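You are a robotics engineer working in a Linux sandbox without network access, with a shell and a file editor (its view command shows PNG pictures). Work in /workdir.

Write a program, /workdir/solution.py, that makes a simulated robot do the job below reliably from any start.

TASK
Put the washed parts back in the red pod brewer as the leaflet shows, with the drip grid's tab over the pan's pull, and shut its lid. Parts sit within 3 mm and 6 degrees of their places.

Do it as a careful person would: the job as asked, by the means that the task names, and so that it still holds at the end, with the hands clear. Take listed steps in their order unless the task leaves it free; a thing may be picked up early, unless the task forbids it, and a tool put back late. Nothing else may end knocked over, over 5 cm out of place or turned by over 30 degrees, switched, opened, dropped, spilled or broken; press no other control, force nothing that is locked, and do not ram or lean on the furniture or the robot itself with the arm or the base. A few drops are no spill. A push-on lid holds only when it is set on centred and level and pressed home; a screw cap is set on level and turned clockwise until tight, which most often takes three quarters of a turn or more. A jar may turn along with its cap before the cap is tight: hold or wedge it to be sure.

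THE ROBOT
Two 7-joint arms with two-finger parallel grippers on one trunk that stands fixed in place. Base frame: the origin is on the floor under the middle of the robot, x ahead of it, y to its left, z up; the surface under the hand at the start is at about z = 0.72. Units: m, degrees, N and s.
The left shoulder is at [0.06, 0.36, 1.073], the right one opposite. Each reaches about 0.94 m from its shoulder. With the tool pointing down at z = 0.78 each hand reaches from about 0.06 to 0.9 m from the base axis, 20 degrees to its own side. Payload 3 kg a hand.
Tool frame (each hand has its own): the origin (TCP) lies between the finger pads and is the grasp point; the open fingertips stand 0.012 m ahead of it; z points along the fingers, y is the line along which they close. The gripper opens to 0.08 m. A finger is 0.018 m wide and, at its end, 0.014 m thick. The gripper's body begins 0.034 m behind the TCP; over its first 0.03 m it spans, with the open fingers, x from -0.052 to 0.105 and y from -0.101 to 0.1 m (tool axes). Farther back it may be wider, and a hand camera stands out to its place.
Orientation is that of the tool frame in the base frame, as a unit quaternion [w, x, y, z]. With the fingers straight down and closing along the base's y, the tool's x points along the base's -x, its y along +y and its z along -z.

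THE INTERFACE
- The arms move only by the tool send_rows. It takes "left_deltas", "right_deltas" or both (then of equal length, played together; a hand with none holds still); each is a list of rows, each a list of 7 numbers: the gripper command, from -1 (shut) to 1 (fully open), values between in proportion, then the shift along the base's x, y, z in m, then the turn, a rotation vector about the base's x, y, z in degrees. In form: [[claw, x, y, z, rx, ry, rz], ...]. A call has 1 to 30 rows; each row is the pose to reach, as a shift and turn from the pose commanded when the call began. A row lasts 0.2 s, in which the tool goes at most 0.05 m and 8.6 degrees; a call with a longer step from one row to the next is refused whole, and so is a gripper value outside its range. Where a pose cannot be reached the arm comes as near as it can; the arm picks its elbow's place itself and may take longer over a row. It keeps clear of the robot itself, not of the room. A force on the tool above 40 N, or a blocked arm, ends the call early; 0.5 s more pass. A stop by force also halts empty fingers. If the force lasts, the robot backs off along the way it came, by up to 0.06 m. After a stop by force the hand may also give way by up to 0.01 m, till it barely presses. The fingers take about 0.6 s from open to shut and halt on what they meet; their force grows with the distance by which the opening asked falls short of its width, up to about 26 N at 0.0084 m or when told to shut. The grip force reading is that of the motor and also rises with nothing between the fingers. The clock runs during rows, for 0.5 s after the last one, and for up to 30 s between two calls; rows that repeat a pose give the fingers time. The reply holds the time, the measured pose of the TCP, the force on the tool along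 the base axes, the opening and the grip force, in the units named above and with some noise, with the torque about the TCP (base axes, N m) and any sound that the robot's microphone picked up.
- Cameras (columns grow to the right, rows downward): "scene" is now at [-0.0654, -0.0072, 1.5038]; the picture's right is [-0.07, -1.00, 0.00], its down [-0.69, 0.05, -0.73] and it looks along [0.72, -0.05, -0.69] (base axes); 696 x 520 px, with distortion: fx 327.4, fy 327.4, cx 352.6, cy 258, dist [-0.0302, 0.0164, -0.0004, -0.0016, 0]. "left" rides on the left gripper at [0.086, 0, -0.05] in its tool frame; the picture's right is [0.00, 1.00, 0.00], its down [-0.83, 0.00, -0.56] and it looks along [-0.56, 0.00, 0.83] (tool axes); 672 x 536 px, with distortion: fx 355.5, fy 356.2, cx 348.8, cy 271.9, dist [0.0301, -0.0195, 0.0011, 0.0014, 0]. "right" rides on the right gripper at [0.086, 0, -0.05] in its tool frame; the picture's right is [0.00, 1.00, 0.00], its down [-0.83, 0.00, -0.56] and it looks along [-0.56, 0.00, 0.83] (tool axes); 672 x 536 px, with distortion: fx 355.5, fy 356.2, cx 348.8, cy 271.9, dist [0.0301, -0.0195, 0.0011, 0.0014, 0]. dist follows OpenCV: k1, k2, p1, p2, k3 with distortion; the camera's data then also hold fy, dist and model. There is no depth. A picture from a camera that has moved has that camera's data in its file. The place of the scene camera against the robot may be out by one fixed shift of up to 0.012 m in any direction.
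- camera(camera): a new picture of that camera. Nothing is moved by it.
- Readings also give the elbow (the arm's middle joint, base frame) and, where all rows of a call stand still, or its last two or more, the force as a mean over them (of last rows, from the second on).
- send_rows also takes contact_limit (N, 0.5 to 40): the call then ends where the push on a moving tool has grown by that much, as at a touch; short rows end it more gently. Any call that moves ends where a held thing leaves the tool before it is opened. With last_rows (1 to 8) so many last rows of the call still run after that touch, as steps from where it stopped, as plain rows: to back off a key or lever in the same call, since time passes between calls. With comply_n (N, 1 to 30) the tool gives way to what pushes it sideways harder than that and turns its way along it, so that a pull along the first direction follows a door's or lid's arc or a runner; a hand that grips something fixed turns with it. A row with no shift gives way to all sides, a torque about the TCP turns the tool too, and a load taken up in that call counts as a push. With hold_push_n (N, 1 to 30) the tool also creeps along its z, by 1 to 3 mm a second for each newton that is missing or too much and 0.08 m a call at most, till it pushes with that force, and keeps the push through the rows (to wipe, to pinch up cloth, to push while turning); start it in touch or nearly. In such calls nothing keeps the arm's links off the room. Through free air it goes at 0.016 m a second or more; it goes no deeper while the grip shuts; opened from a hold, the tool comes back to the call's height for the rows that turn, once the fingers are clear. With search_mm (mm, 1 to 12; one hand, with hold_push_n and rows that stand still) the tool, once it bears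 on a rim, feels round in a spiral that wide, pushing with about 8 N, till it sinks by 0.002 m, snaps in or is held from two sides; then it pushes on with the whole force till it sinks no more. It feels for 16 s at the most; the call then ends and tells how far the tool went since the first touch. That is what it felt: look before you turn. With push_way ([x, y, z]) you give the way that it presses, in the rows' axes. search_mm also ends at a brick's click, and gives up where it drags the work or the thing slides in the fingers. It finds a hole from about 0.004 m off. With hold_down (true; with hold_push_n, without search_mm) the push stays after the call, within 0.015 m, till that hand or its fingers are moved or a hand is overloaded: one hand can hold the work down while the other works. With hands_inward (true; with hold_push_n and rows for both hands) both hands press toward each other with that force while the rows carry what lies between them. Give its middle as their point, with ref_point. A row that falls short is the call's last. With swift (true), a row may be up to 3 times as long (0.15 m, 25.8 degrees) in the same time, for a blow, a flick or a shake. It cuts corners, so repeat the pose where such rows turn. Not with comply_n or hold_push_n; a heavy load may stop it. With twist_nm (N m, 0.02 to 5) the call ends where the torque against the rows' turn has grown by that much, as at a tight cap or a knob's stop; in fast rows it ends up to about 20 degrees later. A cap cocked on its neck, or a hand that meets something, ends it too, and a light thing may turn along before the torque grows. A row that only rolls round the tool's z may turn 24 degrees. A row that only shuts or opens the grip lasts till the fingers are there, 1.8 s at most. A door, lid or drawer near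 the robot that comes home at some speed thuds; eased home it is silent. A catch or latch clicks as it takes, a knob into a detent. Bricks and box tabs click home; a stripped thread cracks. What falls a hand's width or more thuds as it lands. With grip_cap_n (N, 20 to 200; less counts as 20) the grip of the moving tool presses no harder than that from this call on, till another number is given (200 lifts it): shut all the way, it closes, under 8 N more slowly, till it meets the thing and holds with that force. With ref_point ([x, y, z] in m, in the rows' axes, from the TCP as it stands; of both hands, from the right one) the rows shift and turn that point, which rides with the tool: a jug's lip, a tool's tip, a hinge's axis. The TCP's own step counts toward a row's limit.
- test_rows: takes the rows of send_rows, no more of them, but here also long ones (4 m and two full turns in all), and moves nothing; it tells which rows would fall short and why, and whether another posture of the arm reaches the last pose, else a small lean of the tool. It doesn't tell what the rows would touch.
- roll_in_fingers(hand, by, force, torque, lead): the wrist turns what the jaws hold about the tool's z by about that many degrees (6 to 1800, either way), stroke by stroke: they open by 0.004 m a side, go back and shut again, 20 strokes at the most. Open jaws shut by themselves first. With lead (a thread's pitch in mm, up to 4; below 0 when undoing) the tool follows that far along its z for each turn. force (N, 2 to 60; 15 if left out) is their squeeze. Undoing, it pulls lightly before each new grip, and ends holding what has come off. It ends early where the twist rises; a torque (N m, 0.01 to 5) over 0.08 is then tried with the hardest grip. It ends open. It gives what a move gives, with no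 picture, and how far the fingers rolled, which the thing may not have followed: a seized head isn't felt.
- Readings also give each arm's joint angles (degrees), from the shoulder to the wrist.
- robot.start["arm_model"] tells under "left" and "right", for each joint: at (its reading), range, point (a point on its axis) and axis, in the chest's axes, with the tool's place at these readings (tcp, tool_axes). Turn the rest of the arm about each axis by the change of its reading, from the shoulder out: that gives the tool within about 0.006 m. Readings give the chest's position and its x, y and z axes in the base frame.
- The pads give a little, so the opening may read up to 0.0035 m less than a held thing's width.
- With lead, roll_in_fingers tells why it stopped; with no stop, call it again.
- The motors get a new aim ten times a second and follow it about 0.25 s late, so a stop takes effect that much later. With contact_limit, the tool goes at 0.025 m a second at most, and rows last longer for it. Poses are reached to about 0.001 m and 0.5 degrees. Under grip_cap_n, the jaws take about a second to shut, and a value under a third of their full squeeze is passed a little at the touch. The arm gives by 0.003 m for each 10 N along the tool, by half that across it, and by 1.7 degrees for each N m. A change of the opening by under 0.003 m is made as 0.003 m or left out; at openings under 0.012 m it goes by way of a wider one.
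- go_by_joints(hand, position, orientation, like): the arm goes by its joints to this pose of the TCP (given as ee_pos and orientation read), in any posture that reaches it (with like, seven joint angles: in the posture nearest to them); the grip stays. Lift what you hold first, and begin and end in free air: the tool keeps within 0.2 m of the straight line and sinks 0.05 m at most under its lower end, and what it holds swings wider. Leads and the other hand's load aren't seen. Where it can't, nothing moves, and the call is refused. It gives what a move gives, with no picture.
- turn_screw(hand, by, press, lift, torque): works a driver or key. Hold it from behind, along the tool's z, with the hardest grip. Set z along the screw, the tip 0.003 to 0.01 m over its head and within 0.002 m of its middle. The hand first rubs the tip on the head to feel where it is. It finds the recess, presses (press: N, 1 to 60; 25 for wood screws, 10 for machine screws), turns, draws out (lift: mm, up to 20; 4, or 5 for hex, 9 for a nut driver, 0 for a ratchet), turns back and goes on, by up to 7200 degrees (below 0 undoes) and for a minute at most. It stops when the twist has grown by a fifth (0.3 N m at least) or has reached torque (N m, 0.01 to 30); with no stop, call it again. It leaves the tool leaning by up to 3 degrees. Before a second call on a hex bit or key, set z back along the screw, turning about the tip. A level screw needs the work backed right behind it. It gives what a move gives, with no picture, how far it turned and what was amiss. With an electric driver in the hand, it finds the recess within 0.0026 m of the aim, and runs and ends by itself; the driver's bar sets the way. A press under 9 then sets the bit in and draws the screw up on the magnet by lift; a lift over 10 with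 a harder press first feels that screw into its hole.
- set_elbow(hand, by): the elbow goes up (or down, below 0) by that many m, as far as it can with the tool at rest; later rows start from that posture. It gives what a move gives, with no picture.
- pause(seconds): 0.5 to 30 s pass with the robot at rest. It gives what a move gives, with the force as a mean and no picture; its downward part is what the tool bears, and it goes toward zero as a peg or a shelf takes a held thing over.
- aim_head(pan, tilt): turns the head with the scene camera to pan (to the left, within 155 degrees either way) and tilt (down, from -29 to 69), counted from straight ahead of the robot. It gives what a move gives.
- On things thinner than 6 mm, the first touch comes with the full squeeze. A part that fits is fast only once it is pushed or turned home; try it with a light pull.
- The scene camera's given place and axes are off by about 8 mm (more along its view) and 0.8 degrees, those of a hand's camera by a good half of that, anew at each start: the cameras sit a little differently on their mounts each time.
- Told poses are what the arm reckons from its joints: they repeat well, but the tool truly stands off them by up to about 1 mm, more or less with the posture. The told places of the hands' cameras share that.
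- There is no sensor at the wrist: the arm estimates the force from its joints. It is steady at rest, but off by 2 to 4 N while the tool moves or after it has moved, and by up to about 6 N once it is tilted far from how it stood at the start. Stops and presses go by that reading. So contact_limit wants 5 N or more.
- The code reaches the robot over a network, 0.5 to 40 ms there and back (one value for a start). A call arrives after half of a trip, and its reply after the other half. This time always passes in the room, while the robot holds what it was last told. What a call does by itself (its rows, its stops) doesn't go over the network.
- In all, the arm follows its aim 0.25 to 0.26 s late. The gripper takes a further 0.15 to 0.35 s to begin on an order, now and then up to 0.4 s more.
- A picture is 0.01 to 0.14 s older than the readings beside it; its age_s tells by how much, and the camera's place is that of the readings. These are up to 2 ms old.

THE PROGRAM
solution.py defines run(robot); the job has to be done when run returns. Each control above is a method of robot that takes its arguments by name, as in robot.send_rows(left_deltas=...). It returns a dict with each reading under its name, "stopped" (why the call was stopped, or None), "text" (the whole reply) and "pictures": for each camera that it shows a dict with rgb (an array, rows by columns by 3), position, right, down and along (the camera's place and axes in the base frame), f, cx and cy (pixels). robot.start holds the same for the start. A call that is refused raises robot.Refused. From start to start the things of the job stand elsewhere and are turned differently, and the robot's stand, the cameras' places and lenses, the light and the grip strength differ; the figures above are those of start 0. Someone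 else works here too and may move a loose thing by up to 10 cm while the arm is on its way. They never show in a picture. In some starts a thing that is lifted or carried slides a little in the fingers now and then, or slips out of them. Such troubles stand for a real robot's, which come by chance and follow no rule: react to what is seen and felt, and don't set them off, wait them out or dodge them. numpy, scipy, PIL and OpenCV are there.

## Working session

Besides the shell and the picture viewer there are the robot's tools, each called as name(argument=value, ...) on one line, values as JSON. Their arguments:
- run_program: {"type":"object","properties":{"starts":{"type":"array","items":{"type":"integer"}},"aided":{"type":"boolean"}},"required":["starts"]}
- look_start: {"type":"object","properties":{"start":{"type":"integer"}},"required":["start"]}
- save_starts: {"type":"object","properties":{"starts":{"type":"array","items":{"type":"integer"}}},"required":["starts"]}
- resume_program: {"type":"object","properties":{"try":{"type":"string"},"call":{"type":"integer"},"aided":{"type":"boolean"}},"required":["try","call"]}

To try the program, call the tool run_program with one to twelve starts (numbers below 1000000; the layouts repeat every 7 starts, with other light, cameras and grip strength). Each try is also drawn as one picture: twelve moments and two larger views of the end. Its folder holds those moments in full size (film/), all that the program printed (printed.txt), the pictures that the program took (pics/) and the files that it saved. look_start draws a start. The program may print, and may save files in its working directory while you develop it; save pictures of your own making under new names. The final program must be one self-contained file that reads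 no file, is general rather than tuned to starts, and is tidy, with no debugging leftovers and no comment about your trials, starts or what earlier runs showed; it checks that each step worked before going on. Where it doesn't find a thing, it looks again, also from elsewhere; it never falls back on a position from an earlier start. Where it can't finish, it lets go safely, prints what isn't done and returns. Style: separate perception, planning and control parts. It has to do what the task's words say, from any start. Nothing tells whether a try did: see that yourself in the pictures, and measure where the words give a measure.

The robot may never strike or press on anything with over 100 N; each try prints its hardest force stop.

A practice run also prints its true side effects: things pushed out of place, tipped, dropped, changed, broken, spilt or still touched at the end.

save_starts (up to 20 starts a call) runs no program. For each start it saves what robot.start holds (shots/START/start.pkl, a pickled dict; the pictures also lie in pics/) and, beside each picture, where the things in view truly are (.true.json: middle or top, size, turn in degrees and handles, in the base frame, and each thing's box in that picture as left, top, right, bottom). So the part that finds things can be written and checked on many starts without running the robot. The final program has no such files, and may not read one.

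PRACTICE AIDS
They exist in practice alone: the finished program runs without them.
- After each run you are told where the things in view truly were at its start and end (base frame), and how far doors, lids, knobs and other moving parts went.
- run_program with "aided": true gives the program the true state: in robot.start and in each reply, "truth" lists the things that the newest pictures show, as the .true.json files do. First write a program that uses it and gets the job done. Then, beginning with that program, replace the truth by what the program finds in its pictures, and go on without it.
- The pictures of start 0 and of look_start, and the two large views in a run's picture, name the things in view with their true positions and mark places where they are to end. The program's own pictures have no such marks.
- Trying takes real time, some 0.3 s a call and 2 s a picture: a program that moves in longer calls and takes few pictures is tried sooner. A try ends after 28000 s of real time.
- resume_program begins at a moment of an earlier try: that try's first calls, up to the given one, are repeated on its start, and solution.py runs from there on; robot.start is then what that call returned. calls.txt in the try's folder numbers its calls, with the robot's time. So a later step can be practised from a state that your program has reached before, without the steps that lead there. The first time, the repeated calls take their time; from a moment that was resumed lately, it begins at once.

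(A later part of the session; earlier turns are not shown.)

```bash
cd /workdir && cat src/e_locate.py
```

```text
# ======================================================================================
# Perception: finding and fitting poses
# ======================================================================================

# How far a guessed pose may be out, along and about each axis.
ON_TABLE = spread((0.02, 0.02, 0.0005), (0.1, 0.1, 20))
IN_PLACE = spread((0.0006, 0.0006, 0.0001), (0.05, 0.05, 0.5))
IN_FINGERS = spread((0.005, 0.0004, 0.005), (0.5, 10, 0.7))
AS_GRIPPED = spread((0.001, 0.0003, 0.0005), (0.15, 0.8, 0.4))
ANYHOW = spread(0.004, 3)
STEADY = spread(0.0007, 0.12)
NUDGED = spread((0.003, 0.003, 0.0007), (0.12, 0.12, 0.7))
SHIFTED = spread((0.02, 0.02, 0.0005), (0.05, 0.05, 5))
HINGED = spread(0.0002, (0.03, 5, 0.03))


class Unknown:
    """A body whose pose is to be fitted, and how far it may shift along and turn about an anchor's axes."""

    def __init__(self, body, sigma, anchor=None):
        self.body, self.sigma = body, sigma
        self.anchor = body.frame.copy() if anchor is None else anchor
        self.mounted = inverse(self.anchor) @ body.frame
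        self.twist = np.zeros(6)

    def advance(self, step):
        self.twist += step
        self.body.frame = rigid(self.anchor @ from_twist(self.twist) @ self.mounted)


def twist_columns(edges, gradient, frame):
    return np.hstack([gradient @ frame[:3, :3], np.cross(edges.points - frame[:3, 3], gradient) @ frame[:3, :3]])


def fit(views, unknowns, scenery, reaches=(5, 3, 2.5), calibration=None, with_pads=False):
    """Moves the unknown bodies, and corrects `calibration` if given, till model and picture edges meet."""
    bodies = [u.body for u in unknowns] + list(scenery)
    for reach in reaches:
        sigma, value = [u.sigma for u in unknowns], [u.twist for u in unknowns]
        if calibration is not None:
            sigma += [spread(0.005, 0.5), [0.15]]
            value += [to_twist(calibration.error), [calibration.bleed - 0.3]]
        weight, value = np.concatenate(sigma) ** -2.0, np.concatenate(value)
        rows, offsets = [], []
        for view, (k, unknown) in itertools.product(views, enumerate(unknowns)):
            edges = Edges(view, unknown.body, [b for b in bodies if b is not unknown.body]).search(reach)
            gradient, row = edges.gradient(), np.zeros((len(edges), len(value)))
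            row[:, 6 * k:6 * k + 6] = twist_columns(edges, gradient, unknown.anchor @ shift(*unknown.twist[:3]))
            if calibration is not None:
                row[:, -7:-1], row[:, -1] = -twist_columns(edges, gradient, view.camera), -edges.polarity
            rows.append(row[edges.found])
            offsets.append(edges.offset[edges.found])
        for view in views if with_pads else ():
            edges = Edges(view, view.fingers).search(reach)
            row = np.pad(-twist_columns(edges, edges.gradient(), view.camera), ((0, 0), (len(value) - 7, 1)))
            rows.append(row[edges.found])
            offsets.append(edges.offset[edges.found])
        rows, offsets, step = np.vstack(rows), np.concatenate(offsets), np.zeros(len(value))
        for scale in np.geomspace(reach / 2, max(reach / 8, 0.4), 6):
            weighted = rows.T / (1 + ((offsets - rows @ step) / scale) ** 2)
            step = np.linalg.solve(weighted @ rows + np.diag(weight), weighted @ offsets - weight * value)
        for k, unknown in enumerate(unknowns):
            unknown.advance(step[6 * k:6 * k + 6])
        if calibration is not None:
            calibration.error = calibration.error @ from_twist(step[-7:-1])
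            calibration.bleed += step[-1]


def agreement(views, body, scenery):
    """How many of the body's edge samples the pictures bear out, and how many they should."""
    searched = [Edges(view, body, scenery).search(2.5) for view in views]
    return sum(np.sum(e.found & (np.abs(e.offset) < 1.0)) for e in searched), sum(len(e) for e in searched)


def support(views, body, scenery):
    agreeing, expected = agreement(views, body, scenery)
    return float(agreeing / max(expected, 0.08 * len(body.shape.point)))


def is_certain(quality, frame):
    """Whether a thing with this support counts as found; the edges of a lying one are fainter."""
    return frame is not None and quality > (0.6 if is_lying(frame) else 0.7)


def is_missing(view, body, scenery, samples):
    """Whether the view should show at least so many samples of the body, and does not."""
    agreeing, expected = agreement([view], body, scenery)
    return expected > samples and agreeing < 0.22 * expected


class Matcher:
    """Scores many poses of a thing at once, by edges of the right slant within `slack` pixels."""

    BINS = 16

    def __init__(self, view, kind, shade, slack):
        self.view, self.kind, self.shade = view, kind, shade
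        image = cv2.GaussianBlur(shade(*tones(cv2.GaussianBlur(view.rgb, (0, 0), 0.7), view.table_colour())), (0, 0), 0.8)
        dx, dy = (cv2.Sobel(image, cv2.CV_32F, *order) / 2.5 for order in ((1, 0), (0, 1)))
        strength = np.clip(np.hypot(dx, dy) * 1.5 - 0.5, 0, 1)
        slant = np.arctan2(dy, dx)
        disc = cv2.getStructuringElement(cv2.MORPH_ELLIPSE, (2 * slack + 1, 2 * slack + 1))
        layers = []
        for angle in 2 * np.pi * np.arange(self.BINS) / self.BINS:
            layer = strength * (np.cos(slant - angle) > 0.92)
            layers.append(cv2.GaussianBlur(cv2.dilate(layer.astype(np.float32), disc), (0, 0), slack / 2))
        self.layers = np.pad(np.array(layers), ((0, 0), (1, 1), (1, 1)))

    def best(self, frame, shifts, scenery=(), stride=1):
        """The score and pose of the best among the given base-frame shifts of `frame`."""
        edges = Edges(self.view, Body(self.kind.shape, frame), scenery, stride)
        rise = self.shade(*tones(edges.outer)) - self.shade(*tones(edges.inner))
        used = np.abs(rise) > 0.7
        normal = edges.normal[used] * np.sign(rise[used, None])
        bins = np.round(np.arctan2(normal[:, 1], normal[:, 0]) * self.BINS / (2 * np.pi)).astype(int) % self.BINS
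        camera = self.view.camera
        local = apply(inverse(camera), edges.points[used]) + (shifts @ camera[:3, :3])[:, None]
        pixel = np.clip(self.view.pixels(local.astype(np.float32)) + 1.5, 0, np.array(self.layers.shape[:0:-1]) - 1)
        scores = self.layers[bins, pixel[..., 1].astype(int), pixel[..., 0].astype(int)].sum(axis=1)
        scores /= max(used.sum(), 0.06 * len(self.kind.shape.point) / stride) + 3
        return float(scores.max()), pose(shifts[scores.argmax()]) @ frame


def lattice(extent, step, first=(1, 0, 0), second=(0, 1, 0)):
    ticks = np.arange(-extent, extent + 1e-9, step)
    return (ticks[:, None, None] * np.array(first) + ticks[:, None] * np.array(second)).reshape(-1, 3)


def around(frame):
    """The area into which a thing may have been shifted."""
    return [(middle - 0.12, middle + 0.12) for middle in frame[:2, 3]]


def leading(scored, count, apart):
    """The best poses that lie at least `apart` or 25 degrees from each other."""
    chosen = []
    for _, frame in sorted(scored, key=lambda entry: -entry[0]):
        if all(d > apart or a > 25 for d, a in (gap_between(frame, other) for other in chosen)):
            chosen.append(frame)
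        if len(chosen) == count:
            break
    return chosen


def fitted(views, kind, frame, sigma, scenery, anchor=None, reaches=(6, 4, 3, 2.5)):
    """The support and pose of one thing, fitted from a guess."""
    body = Body(kind.shape, frame)
    fit(views, [Unknown(body, sigma, anchor)], scenery, reaches)
    return support(views, body, scenery), body.frame


def best_of(results):
    return max(results, key=lambda result: result[0], default=(0.0, None))


def overlaps(kind, frame, scenery):
    points = apply(frame, kind.middle + 0.8 * (kind.shape.point[::4] - kind.middle))
    return any(np.mean(b.distance(points) == 0) > 0.03 for b in scenery)


def refine_on_table(view, kind, guesses, scenery, extent=0.012):
    """The support and pose of the best fit near any of the guesses."""
    matchers, results = [Matcher(view, kind, shade, 2) for shade in kind.shades], []
    for guess in guesses:
        anchor, starts = pose(apply(guess, kind.middle)), [guess]
        turned = [anchor @ turn("z", a) @ inverse(anchor) @ guess for a in (range(-9, 10, 3) if kind.period_at(guess) else [0])]
        for matcher in matchers:
            starts += leading([matcher.best(frame, lattice(extent, 0.002), scenery) for frame in turned], 2, 0.005)
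        results += [fitted([view], kind, frame, ON_TABLE, scenery, anchor) for frame in starts]
    return best_of((quality * min(1.0, share_in_sight(view, Body(kind.shape, frame), scenery) / 0.6), frame)
                   for quality, frame in results if not overlaps(kind, frame, scenery))


def find_on_table(view, kind, height, scenery, area, rest=np.eye(4)):
    """Searches the part of the table in `area` (x and y limits) for a thing in one of its rests."""
    matcher, cell, period = Matcher(view, kind, kind.shades[0], 4), 0.08, kind.period_at(rest)
    stride = len(kind.shape.point) // 350 + 1
    yaws = np.arange(-period / 2, period / 2, 12) if period else [0]
    scored = []
    for x, y in itertools.product(*(np.arange(low + cell / 2, high + cell / 2, cell) for low, high in area)):
        if view.shows(view.project(np.array([x, y, height])), -20):
            scored += [matcher.best(flat(x, y, height, yaw) @ rest, lattice(cell / 2, 0.008), (), stride) for yaw in yaws]
    scored = [entry for entry in sorted(scored, key=lambda entry: -entry[0])[:80]
              if not overlaps(kind, entry[1], scenery)]
    return refine_on_table(view, kind, leading(scored, 5, 0.02), scenery)


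def find_in_fingers(view, kind, tool, hold, scenery):
    """The support and pose of a part that has slid or turned between the pads; a turn counts against it."""
    shifts = lattice(0.018, 0.001, tool[:3, 0], tool[:3, 2]) + 0.008 * tool[:3, 2]
    guesses = [(tool @ shift(z=slide) @ hold, AS_GRIPPED) for slide in np.arange(0.002, 0.017, 0.002)]
    guesses.append((tool @ hold, IN_FINGERS))
    for shade in kind.shades:
        matcher = Matcher(view, kind, shade, 2)
        scored = [matcher.best(tool @ turn("y", a) @ hold, shifts, scenery) for a in np.arange(-30, 30.1, 1.5)]
        guesses += [(frame, IN_FINGERS) for frame in leading(scored, 4, 0.003)]
    results = [fitted([view], kind, frame, sigma, scenery, tool) for frame, sigma in guesses]
    likeliest = inverse(tool) @ best_of(results)[1]
    results += [fitted([view], kind, tool @ turn("y", a) @ likeliest, IN_FINGERS, scenery, tool) for a in (-4, -2, 2, 4)]
    return best_of((quality - min(gap_between(tool @ hold, frame)[1] / 100, 0.1), frame) for quality, frame in results)


def share_in_sight(view, body, scenery):
    """Roughly how much of a body is within the picture and not hidden."""
    points = apply(body.frame, body.shape.point[::6])
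    eye = view.camera[:3, 3]
    depth, _, glass = trace(eye, points, [view.fingers, *(b for b in scenery if b is not body)])
    free = np.minimum(depth, glass) > np.linalg.norm(points - eye, axis=1)
    return float(np.mean(free & view.shows(view.project(points))))


def outdoes(quality, rival, lead):
    """Whether a fit is good and has this lead over a rival, or is fair and far ahead of it."""
    return quality > max(rival + lead, 0.65) or quality > max(rival + 0.3, 0.5)


class Load:
    """A part in the fingers: its pose in the tool frame as gripped and as last measured, and where it lay."""

    def __init__(self, kind, grip, hold, origin):
        self.kind, self.grip, self.gripped, self.hold, self.origin = kind, grip, hold, hold, origin

    def measure(self, view, tool, scenery):
        kind = HELD_TANK if self.kind is TANK else self.kind
        kept = support([view], Body(kind.shape, tool @ self.hold), scenery)
        quality, frame = best_of(fitted([view], kind, tool @ self.gripped, AS_GRIPPED, scenery, tool, reaches)
                                 for reaches in ((6, 4, 3, 2.5), (12, 8, 5, 3, 2.5)))
        if max(kept, quality) < 0.8:
            better, slid = find_in_fingers(view, kind, tool, self.gripped, scenery)
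            if outdoes(better, max(kept, quality), 0.15):
                quality, frame, self.gripped = better, slid, inverse(tool) @ slid
        if outdoes(quality, kept, 0):
            self.hold = inverse(tool) @ frame


class Scene:
    """What is known of the table and the things on it."""

    def __init__(self):
        self.table = TABLE_HEIGHT
        self.brewer = None          # its pose
        self.lid = LID_OPEN         # its angle
        self.loose = {}             # the poses of parts that lie about
        self.seated = {}            # the poses of parts in the brewer, in the brewer's frame

    def frame(self, kind):
        if kind is BREWER:
            return self.brewer
        if kind is LID:
            return self.brewer @ HINGE @ turn("y", self.lid)
        return self.brewer @ self.seated[kind] if kind in self.seated else self.loose[kind]

    def bodies(self, *without):
        kinds = [BREWER, LID, *self.seated, *self.loose] if self.brewer is not None else []
        return [Body(kind.shape, self.frame(kind)) for kind in kinds if kind not in without]

    def place(self, step):
        return self.frame(step.parent) @ step.place

    def after(self, step):
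        """The scene as it will be once a step is done."""
        later = copy.copy(self)
        later.loose = {kind: frame for kind, frame in self.loose.items() if kind is not step.kind}
        later.seated = {**self.seated, step.kind: inverse(self.brewer) @ self.place(step)}
        return later

    def moving(self, kind, frame):
        """The scene as it will be with a loose part at `frame`."""
        later = copy.copy(self)
        later.loose = {**self.loose, kind: frame}
        return later

    def guess_brewer(self, view):
        """Finds the brewer roughly, with a camera that is not yet calibrated."""
        quality, frame = find_on_table(view, BREWER, self.table, [], BREWER_AREA)
        if quality > 0.25:
            self.brewer = frame
        return quality > 0.25

    def calibrate(self, views, calibration):
        """Fits the brewer and a camera's errors to several views, with the pads in them; returns whether they agree."""
        brewer, scenery = Body(BREWER.shape, self.brewer), self.bodies(BREWER)
        unknown = Unknown(brewer, spread((0.02, 0.02, 0.003), (0.1, 0.1, 5)))
        fit(views, [unknown], scenery, (18, 12, 8), calibration)
        fit(views, [unknown], scenery, (24, 18, 12, 8, 5, 3, 2.5), calibration, with_pads=True)
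        agreed = (support(views, brewer, scenery) > 0.5
                  and all(fitted([view], BREWER, brewer.frame, STEADY, scenery)[0] > 0.65 for view in views))
        if agreed:
            self.brewer, height = brewer.frame, brewer.frame[2, 3]
            self.table = TABLE_HEIGHT if abs(height - TABLE_HEIGHT) < 0.003 else height
        return agreed

    def brewer_in(self, view, others=()):
        """The brewer's pose as this view has it, with its arm's own small errors."""
        scenery = [*self.bodies(BREWER), *others]
        quality, frame = fitted([view], BREWER, self.brewer, STEADY, scenery, None, (4, 2.5))
        if quality < 0.5:
            wider = fitted([view], BREWER, self.brewer, NUDGED, scenery, None, (14, 9, 6, 4, 2.5))
            quality, frame = wider if wider[0] > quality + 0.15 else (quality, frame)
        if quality < 0.5 and is_missing(view, Body(BREWER.shape, frame), scenery, 150):
            raise Trouble("the brewer is no longer where it was")
        return frame if quality > 0.5 else self.brewer

    def tie_brewer_to(self, view, others=()):
        self.brewer = self.brewer_in(view, others)

    def tie_to_brewer(self, view, others=()):
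        view.told = self.brewer @ inverse(self.brewer_in(view, others)) @ view.told

    def track_brewer(self, view, others=()):
        """Measures the brewer afresh, also if it has been shifted; returns whether it was found."""
        before = self.brewer
        for reaches in ((5, 3, 2.5), (24, 16, 10, 6, 3, 2.5), None):
            guess = before
            if reaches is None:
                guess = find_on_table(view, BREWER, self.table, others, around(before))[1]
            self.brewer = before if guess is None else guess
            for reach in reaches or (5, 3, 2.5):
                scenery = [*self.bodies(BREWER, LID), *others]
                quality, self.brewer = fitted([view], BREWER, self.brewer, SHIFTED, scenery, None, [reach])
            if quality > 0.6:
                return True
        self.brewer = before
        return False

    def read_lid(self, view):
        """Measures the lid's angle; returns whether the lid was found."""
        hinge, scenery = self.brewer @ HINGE, self.bodies(LID)
        quality, frame = best_of(fitted([view], LID, hinge @ turn("y", angle), HINGED, scenery, None, (8, 4, 2.5))
                                 for angle in np.linspace(0, LID_OPEN, 22))
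        if quality > 0.5:
            self.lid = np.degrees(to_twist(inverse(hinge) @ frame)[4])
        return quality > 0.5

    def spot(self, view, kind, area, to_beat=0.0):
        """Looks for a loose part within `area`; returns whether it is there."""
        quality, frame = to_beat - 0.1, None
        for rest in kind.rests:
            if quality < 0.85:
                found = find_on_table(view, kind, self.table, self.bodies(kind), area, rest)
                quality, frame = found if found[0] > quality + 0.1 else (quality, frame)
        if is_certain(quality, frame):
            self.loose[kind] = frame
        return is_certain(quality, frame)

    def support_in_place(self, view, step):
        """The support for a part being in its place, or only wanting a push."""
        if step.parent not in (BREWER, *self.seated):
            return 0.0
        quality, frame = best_of(fitted([view], step.kind, shift(z=height) @ self.place(step), ANYHOW, self.bodies())
                                 for height in np.arange(0, step.snug + 0.001, 0.004))
        return quality if step.is_home(self, frame, step.snug + 0.0025) else 0.0

    def locate(self, view, step):
        """Looks for a part on the table and in its place; returns whether it was found."""
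        in_place = self.support_in_place(view, step)
        if not self.spot(view, step.kind, TABLE_AREA, in_place) and in_place > 0.6:
            self.seated[step.kind] = inverse(self.brewer) @ self.place(step)
        return step.kind in (*self.loose, *self.seated)

    def follow(self, view, kind):
        """Measures a loose part afresh, also if it has been moved; returns whether it was found."""
        quality, frame = refine_on_table(view, kind, [self.loose[kind]], self.bodies(kind))
        unmoved = frame is not None and gap_between(frame, self.loose[kind])[0] < 0.002
        near = is_certain(quality + 0.15 * unmoved, frame)
        if near:
            self.loose[kind] = frame
        if near and (unmoved or quality > 0.85):
            return True
        return self.spot(view, kind, around(self.loose[kind]), quality) or near

    def review(self, view, *without):
        """Follows those loose parts that the view should show and does not."""
        for kind in [k for k in self.loose if k not in without]:
            if is_missing(view, Body(kind.shape, self.loose[kind]), self.bodies(kind), 50):
                self.follow(view, kind)
```

```bash
cd /workdir && cat src/f_plan.py src/g_control.py
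```

```text
# ======================================================================================
# Planning
# ======================================================================================

FINGERS_DOWN = turn("y", 180)
OUTWARD = {"left": 1, "right": -1}
YAWS = (0, -20, 20, -45, 45, -70, 70, -90, 90, -115, 115, -135, 135, -160, 160, 180)
SHOULDERS = {"left": np.array([0.06, 0.36, 1.073]), "right": np.array([0.06, -0.36, 1.073])}
WRIST_TURNS = {"left": (-150, 95), "right": (-95, 150)}     # headings, from the arm's own direction
WRIST_REACH = (0.25, 0.713)
UPPER_ARM, FOREARM = 0.327, 0.393


def tool_pose(position, heading, lean):
    """Fingers down and leaning forward by `lean`, with the camera trailing behind `heading`."""
    return flat(*position, heading) @ turn("y", -lean) @ FINGERS_DOWN


def points_down(tool):
    return tilt_of(tool) > 118


def looking_at(target, distance, heading, lean):
    """The tool pose from which its camera has `target` in the middle of the picture."""
    camera = tool_pose((0, 0, 0), heading, lean) @ MOUNT
    return pose(target - distance * camera[:3, 2], camera[:3, :3]) @ inverse(MOUNT)


def bearing(side, tool):
    offset = tool[:3, 3] - SHOULDERS[side]
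    return np.degrees(np.arctan2(offset[1], offset[0]))


def heading_of(side, tool):
    """The tool's heading, counted so that the wrist never has to pass its stop."""
    middle = bearing(side, tool) + np.mean(WRIST_TURNS[side])
    return middle + wrap(np.degrees(np.arctan2(-tool[0, 1], tool[1, 1])) - middle)


def wrist_of(side, tool):
    axis, flange = tool[:3, 2], apply(tool, (0, 0, -0.207))
    toward = SHOULDERS[side] - flange
    return flange + 0.088 * unit(toward - dot(toward, axis) * axis)


def toward_elbow(side, wrist, offset=0.0):
    """The direction from the wrist to the raised elbow, or `offset` degrees above that."""
    back = SHOULDERS[side] - wrist
    stretch, level = np.linalg.norm(back), unit(np.cross(UP, back))
    cosine = np.clip((FOREARM ** 2 + stretch ** 2 - UPPER_ARM ** 2) / (2 * FOREARM * stretch), -1, 1)
    angle = np.arccos(cosine) + np.radians(offset)
    return np.cos(angle) * unit(back) + np.sin(angle) * unit(np.cross(back, level))


def wrist_angles(side, tool):
    """The roll of the forearm, the bend of the wrist and the turn of the hand, with the elbow up."""
    forearm, axis = -toward_elbow(side, wrist_of(side, tool), 12), tool[:3, 2]
    level, hinge = unit(np.cross(UP, forearm)), unit(np.cross(forearm, axis))
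    return np.degrees([np.arccos(np.clip(level @ hinge, -1, 1)), np.arccos(np.clip(forearm @ axis, -1, 1)),
                       np.arctan2(np.cross(tool[:3, 1], hinge) @ axis, tool[:3, 1] @ hinge) * OUTWARD[side]])


def forearm_of(side, tool):
    """Centres and radii of balls that fill the wrist and the forearm; a straight wrist may roll aside."""
    wrist = wrist_of(side, tool)
    along = toward_elbow(side, wrist)
    inward = np.cross(tool[:3, 2], along) * -OUTWARD[side]
    slack = 0.004 / max(np.linalg.norm(inward), 0.13)
    layout = np.array([(0, 0, 0.07), (0, 0.08, 0.065), (0.09, 0.07, 0.06), (0.18, 0.03, 0.07), (0.28, 0, 0.08)])
    return wrist + layout[:, :2] @ np.array([along, unit(inward)]), layout[:, 2] + slack


def reachable(side, tool):
    stretch = np.linalg.norm(wrist_of(side, tool) - SHOULDERS[side])
    low, high = WRIST_TURNS[side]
    roll, bend, twist = wrist_angles(side, tool)
    return (WRIST_REACH[0] < stretch < WRIST_REACH[1] and low < heading_of(side, tool) - bearing(side, tool) < high
            and (bend < 27 or roll < 100) and (bend < 40 or not 110 < twist < 160))


def between(side, start, end, shares):
    """Tool poses on the straight way, with the wrist turning the way round that it can."""
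    first, last = heading_of(side, start), heading_of(side, end)
    leaning = (turn("z", -first) @ start)[:3, :3]
    change = Rotation.from_matrix((turn("z", -last) @ end)[:3, :3] @ leaning.T).as_rotvec()
    return [flat(*(start[:3, 3] + s * (end[:3, 3] - start[:3, 3])), first + s * (last - first))
            @ from_twist(np.r_[0, 0, 0, s * change]) @ pose(rotation=leaning) for s in shares]


def span(side, start, end):
    """The distance and the angle that the tool covers on the straight way."""
    turned = heading_of(side, end) - heading_of(side, start)
    return gap_between(start, end)[0], abs(turned) + gap_between(turn("z", turned) @ start, end)[1]


def hand_shape(gap):
    shape = Shape(0.007)
    for sign in (1, -1):
        for width, inner, outer, z in ((0.009, 0, 0.014, (-0.008, 0.012)), (0.010, 0.004, 0.021, (-0.020, -0.008)),
                                       (0.011, 0.010, 0.027, (-0.034, -0.020))):
            shape.box(both(width), (sign * (gap / 2 + inner), sign * (gap / 2 + outer)), z, "robot")
    shape.box(both(0.021), both(0.102), (-0.125, -0.034), "robot")
    shape.box((-0.052, -0.02), both(0.018), (-0.085, -0.045), "robot")
    shape.box((0.02, 0.08), both(0.007), (-0.10, -0.065), "robot")          # camera bracket
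    shape.box((0.072, 0.106), both(0.016), (-0.085, -0.050), "robot")       # camera
    shape.box(both(0.035), (0, 0.097), (-0.16, -0.112), "robot")
    return shape.cylinder(0.047, (-0.31, -0.105), "robot").done()


def nearest(body, other, horizon):
    """How near one body's edges come to another's solids, up to `horizon`."""
    points, radius = apply(inverse(other.frame) @ body.frame, body.shape.balls[0]), body.shape.balls[1]
    reach = (horizon + radius)[:, None]
    close = ((points > other.shape.bounds[0] - reach) & (points < other.shape.bounds[1] + reach)).all(axis=1)
    return np.min(other.shape.distance(points[close]) - radius[close], initial=horizon)


def distance_between(a, b, horizon=0.03):
    return min(nearest(a, b, horizon), nearest(b, a, horizon))


class Space:
    """The room that one hand has, with what it carries (a body in the tool frame), among obstacles."""

    def __init__(self, side, gap, obstacles, table, load=None):
        self.side, self.obstacles, self.table, self.load = side, obstacles, table, load
        self.moving = [Body(hand_shape(gap), np.eye(4))] + ([load] if load else [])

    def room(self, tool):
        """The distance from the obstacles."""
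        bodies = [Body(b.shape, tool @ b.frame) for b in self.moving]
        centres, radii = forearm_of(self.side, tool)
        return min([distance_between(b, obstacle) for b in bodies for obstacle in self.obstacles]
                   + [np.min(obstacle.distance(centres) - radii) for obstacle in self.obstacles], default=0.03)

    def clearance(self, tool):
        """The distance from the obstacles and the table; below zero out of reach."""
        if not reachable(self.side, tool):
            return -1.0
        height = min(Body(b.shape, tool @ b.frame).lowest() + 0.003 for b in self.moving)
        centres, radii = forearm_of(self.side, tool)
        height = min(height, np.min(centres[:, 2] - radii)) - self.table
        return min(height, self.room(tool)) if height > 0 else height

    def way_is_clear(self, start, end, margin):
        distance, angle = span(self.side, start, end)
        shares = np.linspace(0, 1, int(distance / 0.015 + angle / 6) + 2)
        coarse_first = np.concatenate([shares[4::8], shares[::8], shares[2::4], shares[1::2]])
        return all(self.clearance(between(self.side, start, end, [s])[0]) >= margin for s in coarse_first)

    def cost(self, way):
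        """The length of a way, with what is carried high counting for more."""
        points = np.array([tool[:3, 3] for tool in way])
        heights = (points[1:, 2] + points[:-1, 2]) / 2 - points[:, 2].min()
        return np.linalg.norm(np.diff(points, axis=0), axis=1) @ (1 + 5 * heights * bool(self.load)) + 0.03 * len(way)

    def route(self, start, goal, floor=0.0):
        """Waypoints of a short way to `goal` that crosses the table no lower than `floor`, or None."""
        wanted = min(0.018, 0.8 * self.clearance(start), 0.8 * self.clearance(goal))
        heights = np.maximum(np.sort([start[2, 3], goal[2, 3]]), floor)
        options = []
        for height in (heights[0], *(heights[1] + np.array([0, 0.03, 0.06, 0.1, 0.15, 0.21, 0.28, 0.36]))):
            a, b = (shift(z=max(height - end[2, 3], 0)) @ end for end in (start, goal))
            ways = [[a, b]]
            for x, y, share in itertools.product((0, -0.06, -0.12, -0.2), (0, -0.08, 0.08), (0.1, 0.5, 0.9)):
                ways.append([a, shift(x, y) @ between(self.side, a, b, [share])[0], b])
            for top in between(self.side, a, b, (0.25, 0.5, 0.65, 0.8) if self.load else ()):
                ways.append([pose((*top[:2, 3], start[2, 3]), start[:3, :3]), top, b])
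            options += [[start, *way, goal] for way in ways]
        known = {}

        def leg_is_clear(a, b, margin):
            key = a.tobytes(), b.tobytes(), margin
            if key not in known:
                known[key] = np.allclose(a, b) or self.way_is_clear(a, b, margin)
            return known[key]

        options.sort(key=self.cost)
        for margin, way in itertools.product(np.maximum(wanted * np.array([1, 0.6, 0.25]), 0.001), options):
            if all(leg_is_clear(a, b, margin) for a, b in zip(way, way[1:])):
                return [b for a, b in zip(way, way[1:]) if not np.allclose(a, b)]
        return None


class Grip:
    """A way to hold a part: the tool's pose in the part's frame, and the width between the pads.

    A thin wall may be approached askew; it then swings into line as the pads close.
    """

    def __init__(self, tool, width, spare, skew=0):
        self.tool, self.width, self.skew = tool, width, skew
        swung = turn("z", skew) @ tool if points_down(tool) else tool @ turn("z", skew)
        self.approach = pose(tool[:3, 3], swung[:3, :3])
        self.opening = min(width + spare + 0.028 * np.tan(np.radians(abs(skew))), 0.08)


def backed(tool, distance):
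    return tool @ shift(z=-distance)


def fan(point, headings, leans, width, spare=0.016, skews=(0,), short=0.0):
    """Grips that aim at one point of a part and stop `short` of it, the preferred ones first."""
    return [Grip(backed(tool_pose(point, heading, lean), short), width, spare, skew)
            for skew in skews for lean in leans for heading in headings]


class Step:
    """One step of the leaflet.

    The part belongs at `place` in the frame of `parent`. It goes there along `way`, offsets from
    its place, some with a pitch: it is carried to the first and lined up at the second. From
    `snug` above its place it may need a push, on the point `top` with the fingers `apart`. It is
    put in with one of `grips`; `other_grips` only serve to move it to where one of those can be
    had. The hand's own camera sees a held part that is `thin` edge-on, so the other hand's
    camera measures it.
    """

    def __init__(self, kind, side, parent, place, way, grips, other_grips, snug=0.0, top=None, apart=0.0, thin=False):
        self.kind, self.side, self.parent, self.place = kind, side, parent, shift(*place)
        self.way = [shift(*offset[:3]) @ turn("y", sum(offset[3:])) for offset in way]
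        self.grips, self.other_grips = grips, other_grips
        self.snug, self.top, self.apart, self.thin = snug, top, apart, thin

    def is_home(self, scene, frame, height):
        """Whether a part at `frame` is in its place, or no more than `height` above it."""
        error = to_twist(inverse(scene.place(self)) @ frame)
        turned = np.degrees(np.linalg.norm(error[3:] if self.kind.period else error[3:5]))
        return np.linalg.norm(error[:2]) < 0.003 and error[2] < height and turned < 3


ANY_LEAN = (0, 15, -15, 30, -30, 37, 45, -45)
ANY_SKEW = (0, 20, -20, 36, -36, 48, -48)
STEPS = [
    Step(PAN, "left", BREWER, (-0.0538, 0, 0.012),
         [(-0.04, 0, 0.027), (-0.04, 0, 0.015), (-0.04, 0, 0.0005), (0.001, 0, 0.0003)],
         fan((-0.069, 0, 0.0175), [0], (18, 12, 24), 0.031),
         fan((-0.072, 0, 0.0175), (0, 180), ANY_LEAN, 0.031)
         + fan((0, 0.046, 0.022), (0, 180), ANY_LEAN, 0.003, 0.02, ANY_SKEW[:3])
         + fan((0, -0.046, 0.022), (0, 180), ANY_LEAN, 0.003, 0.02, ANY_SKEW[:3]), thin=True),
    Step(GRID, "left", PAN, (0, 0, 0.0198),
         [(-0.018, 0, 0.022, 3.5), (-0.004, 0, 0.014, 3.5), (-0.004, 0, 0.0048, 3.5), (0.0013, 0, 0.0048, 3.5),
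          (0.0007, 0, -0.0005)],
         fan((-0.048, 0, 0.021), [0], (28, 25), 0.032),
         fan((-0.048, 0, 0.0185), (90, -90), ANY_LEAN, 0.005, skews=ANY_SKEW)
         + fan((-0.048, 0, 0.0205), (0, 180), ANY_LEAN, 0.032), thin=True),
    Step(TANK, "right", BREWER, (0.040, -0.0936, 0.012), [(0, 0, 0.03), (0, 0, 0.018), (0, 0, -0.001)],
         fan((-0.0504, 0, 0.146), [90], (15, 20, 12), 0.003, 0.024),
         fan((0, 0, 0.146), [0], ANY_LEAN[:5], 0.054) + fan((-0.0504, 0, 0.146), (90, -90), ANY_LEAN[:5], 0.003, 0.024)),
    Step(FILTER, "right", TANK, (0, 0, 0.004), [(0, 0, 0.178), (0, 0, 0.166), (0, 0, 0.06), (0, 0, 0.003)],
         fan((0, 0, 0.139), [90], (15, 12, 18), 0.020),
         fan((0, 0, 0.139), [90], ANY_LEAN, 0.020), 0.007, (0, 0, 0.1461)),
    Step(COVER, "right", TANK, (0, 0, 0.1522), [(0, 0, 0.024), (0, 0, 0.012), (0, 0, -0.001)],
         fan((0, 0, 0.0285), [90], (18, 24, 30), 0.047),
         fan((0, 0, 0.0285), [90], ANY_LEAN, 0.047) + fan((0, 0, 0.0285), [0], ANY_LEAN, 0.011, skews=ANY_SKEW),
         0.004, (0, 0, 0.027)),
    Step(HOLDER, "left", BREWER, (-0.0351, 0, 0.1482), [(0, 0, 0.069), (0, 0, 0.057), (0, 0, 0.008)],
         fan((0, 0, 0.060), [0], (15, 20), 0.051),
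         fan((0, 0, 0.055), [0], ANY_LEAN, 0.051), 0.012, (0, 0, 0.0641), 0.036),
]
STEP_OF = {step.kind: step for step in STEPS}
STAND_OFF = 0.055
HOVER = 0.03
RAIL = Grip(tool_pose((-0.083, -0.0512, 0.028), 0, 27), 0.0044, 0.018)

# Grips on a fallen part: slanting ones to stand it up, squarer ones to lay it elsewhere first.
SQUARE = (90, -90, 68, -68, 112, -112)
FALLEN_GRIPS = {
    TANK: fan((-0.0504, 0, 0.1537), (90, -90), [35], 0.003, 0.024, short=-0.007)
    + fan((-0.035, 0, 0.146), [0], (45, 35), 0.054)
    + fan((-0.04, 0, 0.08), [0], SQUARE[::2], 0.054) + fan((-0.04, 0, 0.08), [180], SQUARE[1::2], 0.054),
    FILTER: fan((0, 0, 0.133), [0], (50, 42, 60), 0.020, short=0.009)
    + fan((0, 0, 0.075), [0], SQUARE, 0.010, short=0.004)
    + fan((0, 0, 0.085), [0], SQUARE[:2], 0.010, skews=ANY_SKEW[3:], short=0.003),
    HOLDER: fan((0, 0, 0.053), [0], (40, 45, 35), 0.051, 0.024)
    + fan((0, 0, 0.036), [0], SQUARE, 0.051, 0.024) + fan((0, 0, 0.019), [0], (-145, -138), 0.051, 0.024)
    + [Grip(tool_pose((-0.024, 0, 0.032), 0, 90) @ turn("z", spin), 0.064, 0.016) for spin in (90, -90)],
}


def moving_grips(step, frame):
    return FALLEN_GRIPS[step.kind] if is_fallen(frame) else step.other_grips


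def equivalents(kind, frame):
    """The frames that describe the same part in the same place."""
    return [frame @ turn("z", a) for a in np.arange(0, 360, kind.period or 15)]


def room_for(side, grip, tool, obstacles, table):
< truncated lines 291-293 >
    for distance in (0, STAND_OFF, STAND_OFF / 2):
        room = min(room, space.clearance(backed(tool, distance)) if room > 0 else room)
    return room


def feasible_grips(side, kind, frame, grips, obstacles, table):
    """The grips that the hand has room for, as (grip, part frame), the best ones first."""
    options = []
    for (rank, grip), same in itertools.product(enumerate(grips), equivalents(kind, frame)):
        tool = same @ grip.approach
        room = room_for(side, grip, tool, obstacles, table) if points_down(tool) else 0
        if grip.skew and room > 0:
            room = min(room, *(distance_between(Body(kind.shape, tool @ inverse(grip.tool)), b) for b in obstacles))
        if room > 0.004:
            awkward = abs(heading_of(side, tool) - yaw_of(grips[0].tool @ FINGERS_DOWN) / 2) + 5 * abs(grip.skew)
            options.append((min(room, 0.012) - 0.002 * rank / len(grips) - 2e-5 * awkward, grip, same))
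    return [option[1:] for option in sorted(options, key=lambda option: -option[0])]


def free_spots(step, scene, depths):
    """Places beside the brewer, at these x, to set a part down; the roomiest first."""
    spots = np.array([(x, scene.brewer[1, 3] + OUTWARD[step.side] * y, scene.table + 0.01)
                      for x in depths for y in (0.26, 0.22, 0.30, 0.34, 0.38, 0.18)])
    room = np.min([b.distance(spots) for b in scene.bodies(step.kind)], axis=0)
    return [spots[i] - 0.01 * UP for i in np.argsort(-np.minimum(room, 0.14), kind="stable")]


def can_leave(side, grip, kind, frame, obstacles, table):
    return (points_down(frame @ grip.tool) and room_for(side, grip, frame @ grip.tool, obstacles, table) > 0.004
            and min(distance_between(Body(kind.shape, frame), b) for b in obstacles) > 0.02)


def setting_down(step, side, grip, scene):
    """An upright pose at which `grip` can leave the part for a grip that puts it in, or None."""
    obstacles, depths = scene.bodies(step.kind), max(scene.brewer[0, 3], 0.68) + np.array([0, -0.04, 0.04, 0.08])
    for spot, yaw in itertools.product(free_spots(step, scene, depths)[:6], YAWS):
        frame = flat(*spot, yaw)
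        if (can_leave(side, grip, step.kind, frame, obstacles, scene.table)
                and feasible_grips(step.side, step.kind, frame, step.grips[:1], obstacles, scene.table)):
            return frame
    return None


class Transfer:
    """A hand's grip on a part at `frame`, and where it sets the part down (None: in its place)."""

    def __init__(self, kind, side, grip, frame, stop=None):
        self.kind, self.side, self.grip, self.frame, self.stop = kind, side, grip, frame, stop
        self.tool = frame @ grip.approach


def ways_to_take(step, scene, grips):
    """The hands and grips, as (side, grip, part frame), with which a loose part can be taken."""
    frame, obstacles = scene.loose[step.kind], scene.bodies(step.kind)
    for side in sorted(OUTWARD, key=lambda name: name != step.side):
        for grip, same in feasible_grips(side, step.kind, frame, grips, obstacles, scene.table)[:12]:
            yield side, grip, same


def plan_standing(step, scene):
    """Stands a part where the grip that puts it in can be had."""
    grips = [grip for grip in moving_grips(step, scene.loose[step.kind]) if points_down(grip.tool)]
    for side, grip, same in ways_to_take(step, scene, grips):
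        stop = setting_down(step, side, grip, scene)
        space = Space(side, grip.width, scene.bodies(step.kind), scene.table, Body(step.kind.shape, inverse(grip.tool)))
        if stop is not None and space.route(shift(z=0.02) @ same @ grip.approach, shift(z=HOVER) @ stop @ grip.tool):
            return Transfer(step.kind, side, grip, same, stop)
    return None


def plan_laying(step, scene):
    """Lays a fallen part down in such a way that it can be stood up."""
    kind, obstacles = step.kind, scene.bodies(step.kind)
    ways = list(ways_to_take(step, scene, FALLEN_GRIPS[kind]))
    for spot, rest, yaw in itertools.product(free_spots(step, scene, (0.63, 0.66))[:3], filter(is_fallen, kind.rests), YAWS):
        lying = flat(*spot, yaw) @ rest
        stops = (Transfer(kind, side, grip, same, stop) for side, grip, same in ways for stop in (lying, lying @ turn("z", 180))
                 if can_leave(side, grip, kind, stop, obstacles, scene.table))
        transfer = next(stops, None)
        if transfer and plan_standing(step, scene.moving(kind, lying)):
            return transfer
    return None


def plan_setting_aside(step, scene):
    return plan_standing(step, scene) or (plan_laying(step, scene) if is_fallen(scene.loose[step.kind]) else None)


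def plan_clearing(scene, step, grip, frames):
    """Sets aside a loose part that the hand would meet with the step's part at any of `frames`."""
    tools = [backed(frame @ grip.approach, distance) for frame in frames for distance in (0, STAND_OFF / 2, STAND_OFF)]
    for other in STEPS:
        if other is not step and other.kind in scene.loose:
            obstacle = Body(other.kind.shape, scene.loose[other.kind])
            space = Space(step.side, grip.opening, [obstacle], scene.table, Body(step.kind.shape, inverse(grip.tool)))
            if min(space.room(tool) for tool in tools) < 0.004:
                return plan_setting_aside(other, scene)
    return None


def plan_access(step, scene):
    """Sets a part aside for a better grip, or else whatever keeps the hand from it."""
    aside = plan_setting_aside(step, scene)
    if aside:
        return aside
    frame = scene.loose[step.kind]
    options = feasible_grips(step.side, step.kind, frame, step.grips + moving_grips(step, frame),
                             scene.bodies(*scene.loose), scene.table)
    return next(filter(None, (plan_clearing(scene, step, grip, [same]) for grip, same in options)), None)


def plan_ahead(step, scene):
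    """Fetches a later part that the hand could not get at once the step's part is in."""
    later = scene.after(step)
    for other in STEPS:
        if other.kind in later.loose and not any(
                feasible_grips(other.side, other.kind, later.loose[other.kind], [grip], later.bodies(*later.loose), later.table)
                for grip in other.grips + moving_grips(other, later.loose[other.kind])):
            return plan_access(other, scene)
    return None


def plan_transfer(step, scene, variant=0):
    """The next move for a step: to clear its way, to put its part in, or to get a better grip on it.

    Each `variant` takes the next best grip for putting the part in.
    """
    clearing = plan_clearing(scene, step, step.grips[0], [scene.place(step) @ offset for offset in step.way])
    clearing = clearing or plan_ahead(step, scene)
    if clearing:
        return clearing
    kind = step.kind
    options = feasible_grips(step.side, kind, scene.loose[kind], step.grips, scene.bodies(kind), scene.table)
    return Transfer(kind, step.side, *options[variant % len(options)]) if options else plan_access(step, scene)


def is_within_reach(scene, brewer, spare):
    """Whether the hands could do every step with the brewer at this pose, or `spare` farther off."""
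    scene = copy.copy(scene)
    scene.brewer = shift(x=spare) @ brewer
    for step in STEPS:
        tools = [scene.place(step) @ offset @ step.grips[0].tool for offset in step.way]
        if not all(reachable(step.side, tool) for tool in (*tools, backed(tools[-1], STAND_OFF))):
            return False
        scene = scene.after(step)
    return reachable("left", lid_tool(scene, LID_OPEN))


def plan_drawing(scene):
    """Where to draw a brewer that stands out of reach, by less than 5 cm and 30 degrees; None if it stays."""
    if is_within_reach(scene, scene.brewer, 0.005):
        return None
    obstacles, middle = scene.bodies(BREWER, LID), scene.brewer @ pose(BREWER.middle)
    for spare, (distance, yaw), heading in itertools.product(
            (0.015, 0.005, 0), ((0.02, 0), (0.03, -3), (0.04, -6), (0.04, -12), (0.042, -20)), (0, 20, -20)):
        goal = turn("z", heading) @ shift(x=-distance) @ turn("z", -heading) @ middle @ turn("z", yaw) @ pose(-BREWER.middle)
        if (is_within_reach(scene, goal, spare)
                and all(distance_between(Body(BREWER.shape, goal), b) > 0.008 for b in obstacles)
                and all(room_for("right", RAIL, frame @ RAIL.tool, obstacles, scene.table) > 0.004
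                        for frame in (scene.brewer, goal))):
            return goal
    return None


def vantage(side, scene, point, distance, heading, lean):
    """A pose for looking at a point of the brewer, brought round toward the robot as far as the reach demands."""
    options = [looking_at(apply(scene.brewer, point), distance, (yaw_of(scene.brewer) + heading) * (1 - s), lean + 25 * s)
               for s in np.linspace(0, 1, 11)]
    return next((tool for tool in options if reachable(side, tool)), options[-1])


def side_view(scene):
    """The right hand's pose for watching the pan and the grid go in."""
    return vantage("right", scene, (-0.075, 0, 0.04), 0.39, 82, 20)


def lid_view(scene, heading):
    """The left hand's pose for seeing the lid at any angle, with the brewer under it."""
    return vantage("left", scene, (-0.02, 0, 0.2), 0.30, heading, 25)


def lid_tool(scene, angle):
    """The tool pose that holds the lid's handle by its sides, with the lid open by `angle`."""
    handle = apply(HINGE @ turn("y", angle), HANDLE)
    return scene.brewer @ tool_pose(handle, 0, np.interp(angle, (0, LID_OPEN), (15, 30)))


def lid_angle(scene, tool):
    """How far the lid is open, with its handle in the hand at `tool`."""
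    x, _, z = (inverse(scene.brewer @ HINGE) @ tool)[:3, 3]
    return max(float(np.degrees(np.arctan2(z, -x))), 0.0)


# ======================================================================================
# Control
# ======================================================================================

ELBOW_UP = [0, 10, 0, 110, 0, 80, -20]


class Arm:
    """One arm with its gripper and camera."""

    def __init__(self, robot, side):
        self.robot, self.side = robot, side
        self.load = None
        self._read(robot.start)
        self.calibration = Calibration(mount_of(robot.start["pictures"][side], self.tool))
        self.claw = float(np.clip(self.gap / 0.04 - 1, -1, 1))

    def _read(self, reply):
        w, x, y, z = reply[f"{self.side}_orientation"]
        self.tool = pose(reply[f"{self.side}_ee_pos"], Rotation.from_quat([x, y, z, w]).as_matrix())
        self.gap = reply[f"{self.side}_finger_gap"]
        self.joints = reply[f"{self.side}_joint angles"]
        self.force = np.array(reply[f"{self.side}_contact_force"])
        return reply

    def _send(self, poses, **limits):
        """Plays tool poses as rows; returns why the call stopped, if it did."""
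        rows = []
        for target in poses:
            turned = Rotation.from_matrix(target[:3, :3] @ self.tool[:3, :3].T).as_rotvec(degrees=True)
            rows.append([float(v) for v in (self.claw, *(target[:3, 3] - self.tool[:3, 3]), *turned)])
        try:
            stopped = self._read(self.robot.send_rows(**{f"{self.side}_deltas": rows}, **limits))["stopped"]
        except self.robot.Refused as refusal:
            raise Trouble(f"a move was refused: {refusal}") from None
        if self.load and not self.holds(self.load.grip.width):
            name, self.load = self.load.kind.name, None
            raise Trouble(f"the {name} slipped out of the fingers")
        return stopped

    def is_wound_up(self):
        return max(abs(self.joints[0]), abs(self.joints[2])) > 70 or abs(self.joints[4]) > 100

    def unwind(self, target):
        """Goes by the joints to `target`, in the posture with the elbow up."""
        x, y, z, w = Rotation.from_matrix(target[:3, :3]).as_quat().tolist()
        try:
            self._read(self.robot.go_by_joints(hand=self.side, position=target[:3, 3].tolist(),
                                               orientation=[w, x, y, z], like=ELBOW_UP))
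        except self.robot.Refused as refusal:
            raise Trouble(f"the {self.side} arm cannot unwind: {refusal}") from None

    def hand(self):
        return Body(hand_shape(self.gap), self.tool)

    def holds(self, width):
        return max(width - 0.004, 0.001) < self.gap < width + 0.006

    def look(self):
        picture = self.robot.camera(camera=self.side)["pictures"][self.side]
        view = View(picture, self.gap, self.calibration)
        self.tool = view.tool
        return view

    def set_opening(self, width):
        self.claw = float(np.clip(width / 0.04 - 1, -1, 1))
        self._send([self.tool] * 4)

    def grasp(self, width):
        """Closes with the full force on something of this width; returns whether it is held."""
        self.set_opening(max(width - 0.015, 0))
        return self.holds(width)

    def move(self, target, pace=1.0):
        """Goes straight through free air, easing in and out; backs off from anything that it runs into."""
        start = self.tool
        for _ in range(3):
            distance, angle = span(self.side, self.tool, target)
            count = int(max(distance / 0.028, angle / 5) / pace) + 2
            if count > 28:
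                self.move(between(self.side, self.tool, target, [0.5])[0], pace)
                return self.move(target, pace)
            shares = (1 - np.cos(np.linspace(0, np.pi, count + 1)[1:])) / 2
            stopped = self._send(between(self.side, self.tool, target, [*shares, 1]))
            if stopped and "left the tool" not in stopped:      # a slip is told by the opening
                raise Trouble(f"the {self.side} arm stopped: {stopped}")
            distance, angle = gap_between(self.tool, target)
            if distance < 0.003 and angle < 1.5:
                return None
            if np.linalg.norm(self.force) > 12:
                self._send(between(self.side, self.tool, start, [0.015 / max(span(self.side, self.tool, start)[0], 0.015)] * 2))
                raise Trouble(f"the {self.side} arm ran into something")
        raise Trouble(f"the {self.side} arm fell short")

    def follow(self, poses, limit):
        """Goes slowly through poses that lie close together; returns whether it met something."""
        return bool(self._send(list(poses) + [poses[-1]], contact_limit=limit))

    def feel(self, target, limit=6.0):
        """Goes slowly to `target`, slowest at the end; returns whether it met something."""
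        distance, angle = gap_between(self.tool, target)
        count = int(np.clip(max(distance / 0.0028, angle / 0.8), 2, 28))
        return self.follow(between(self.side, self.tool, target, 1 - np.linspace(1, 0, count + 1)[1:] ** 1.4), limit)

    def press(self, direction, force):
        """From a touch, pushes with `force` for two seconds."""
        self._send([self.tool] * 10, hold_push_n=force, push_way=[float(v) for v in direction])
```

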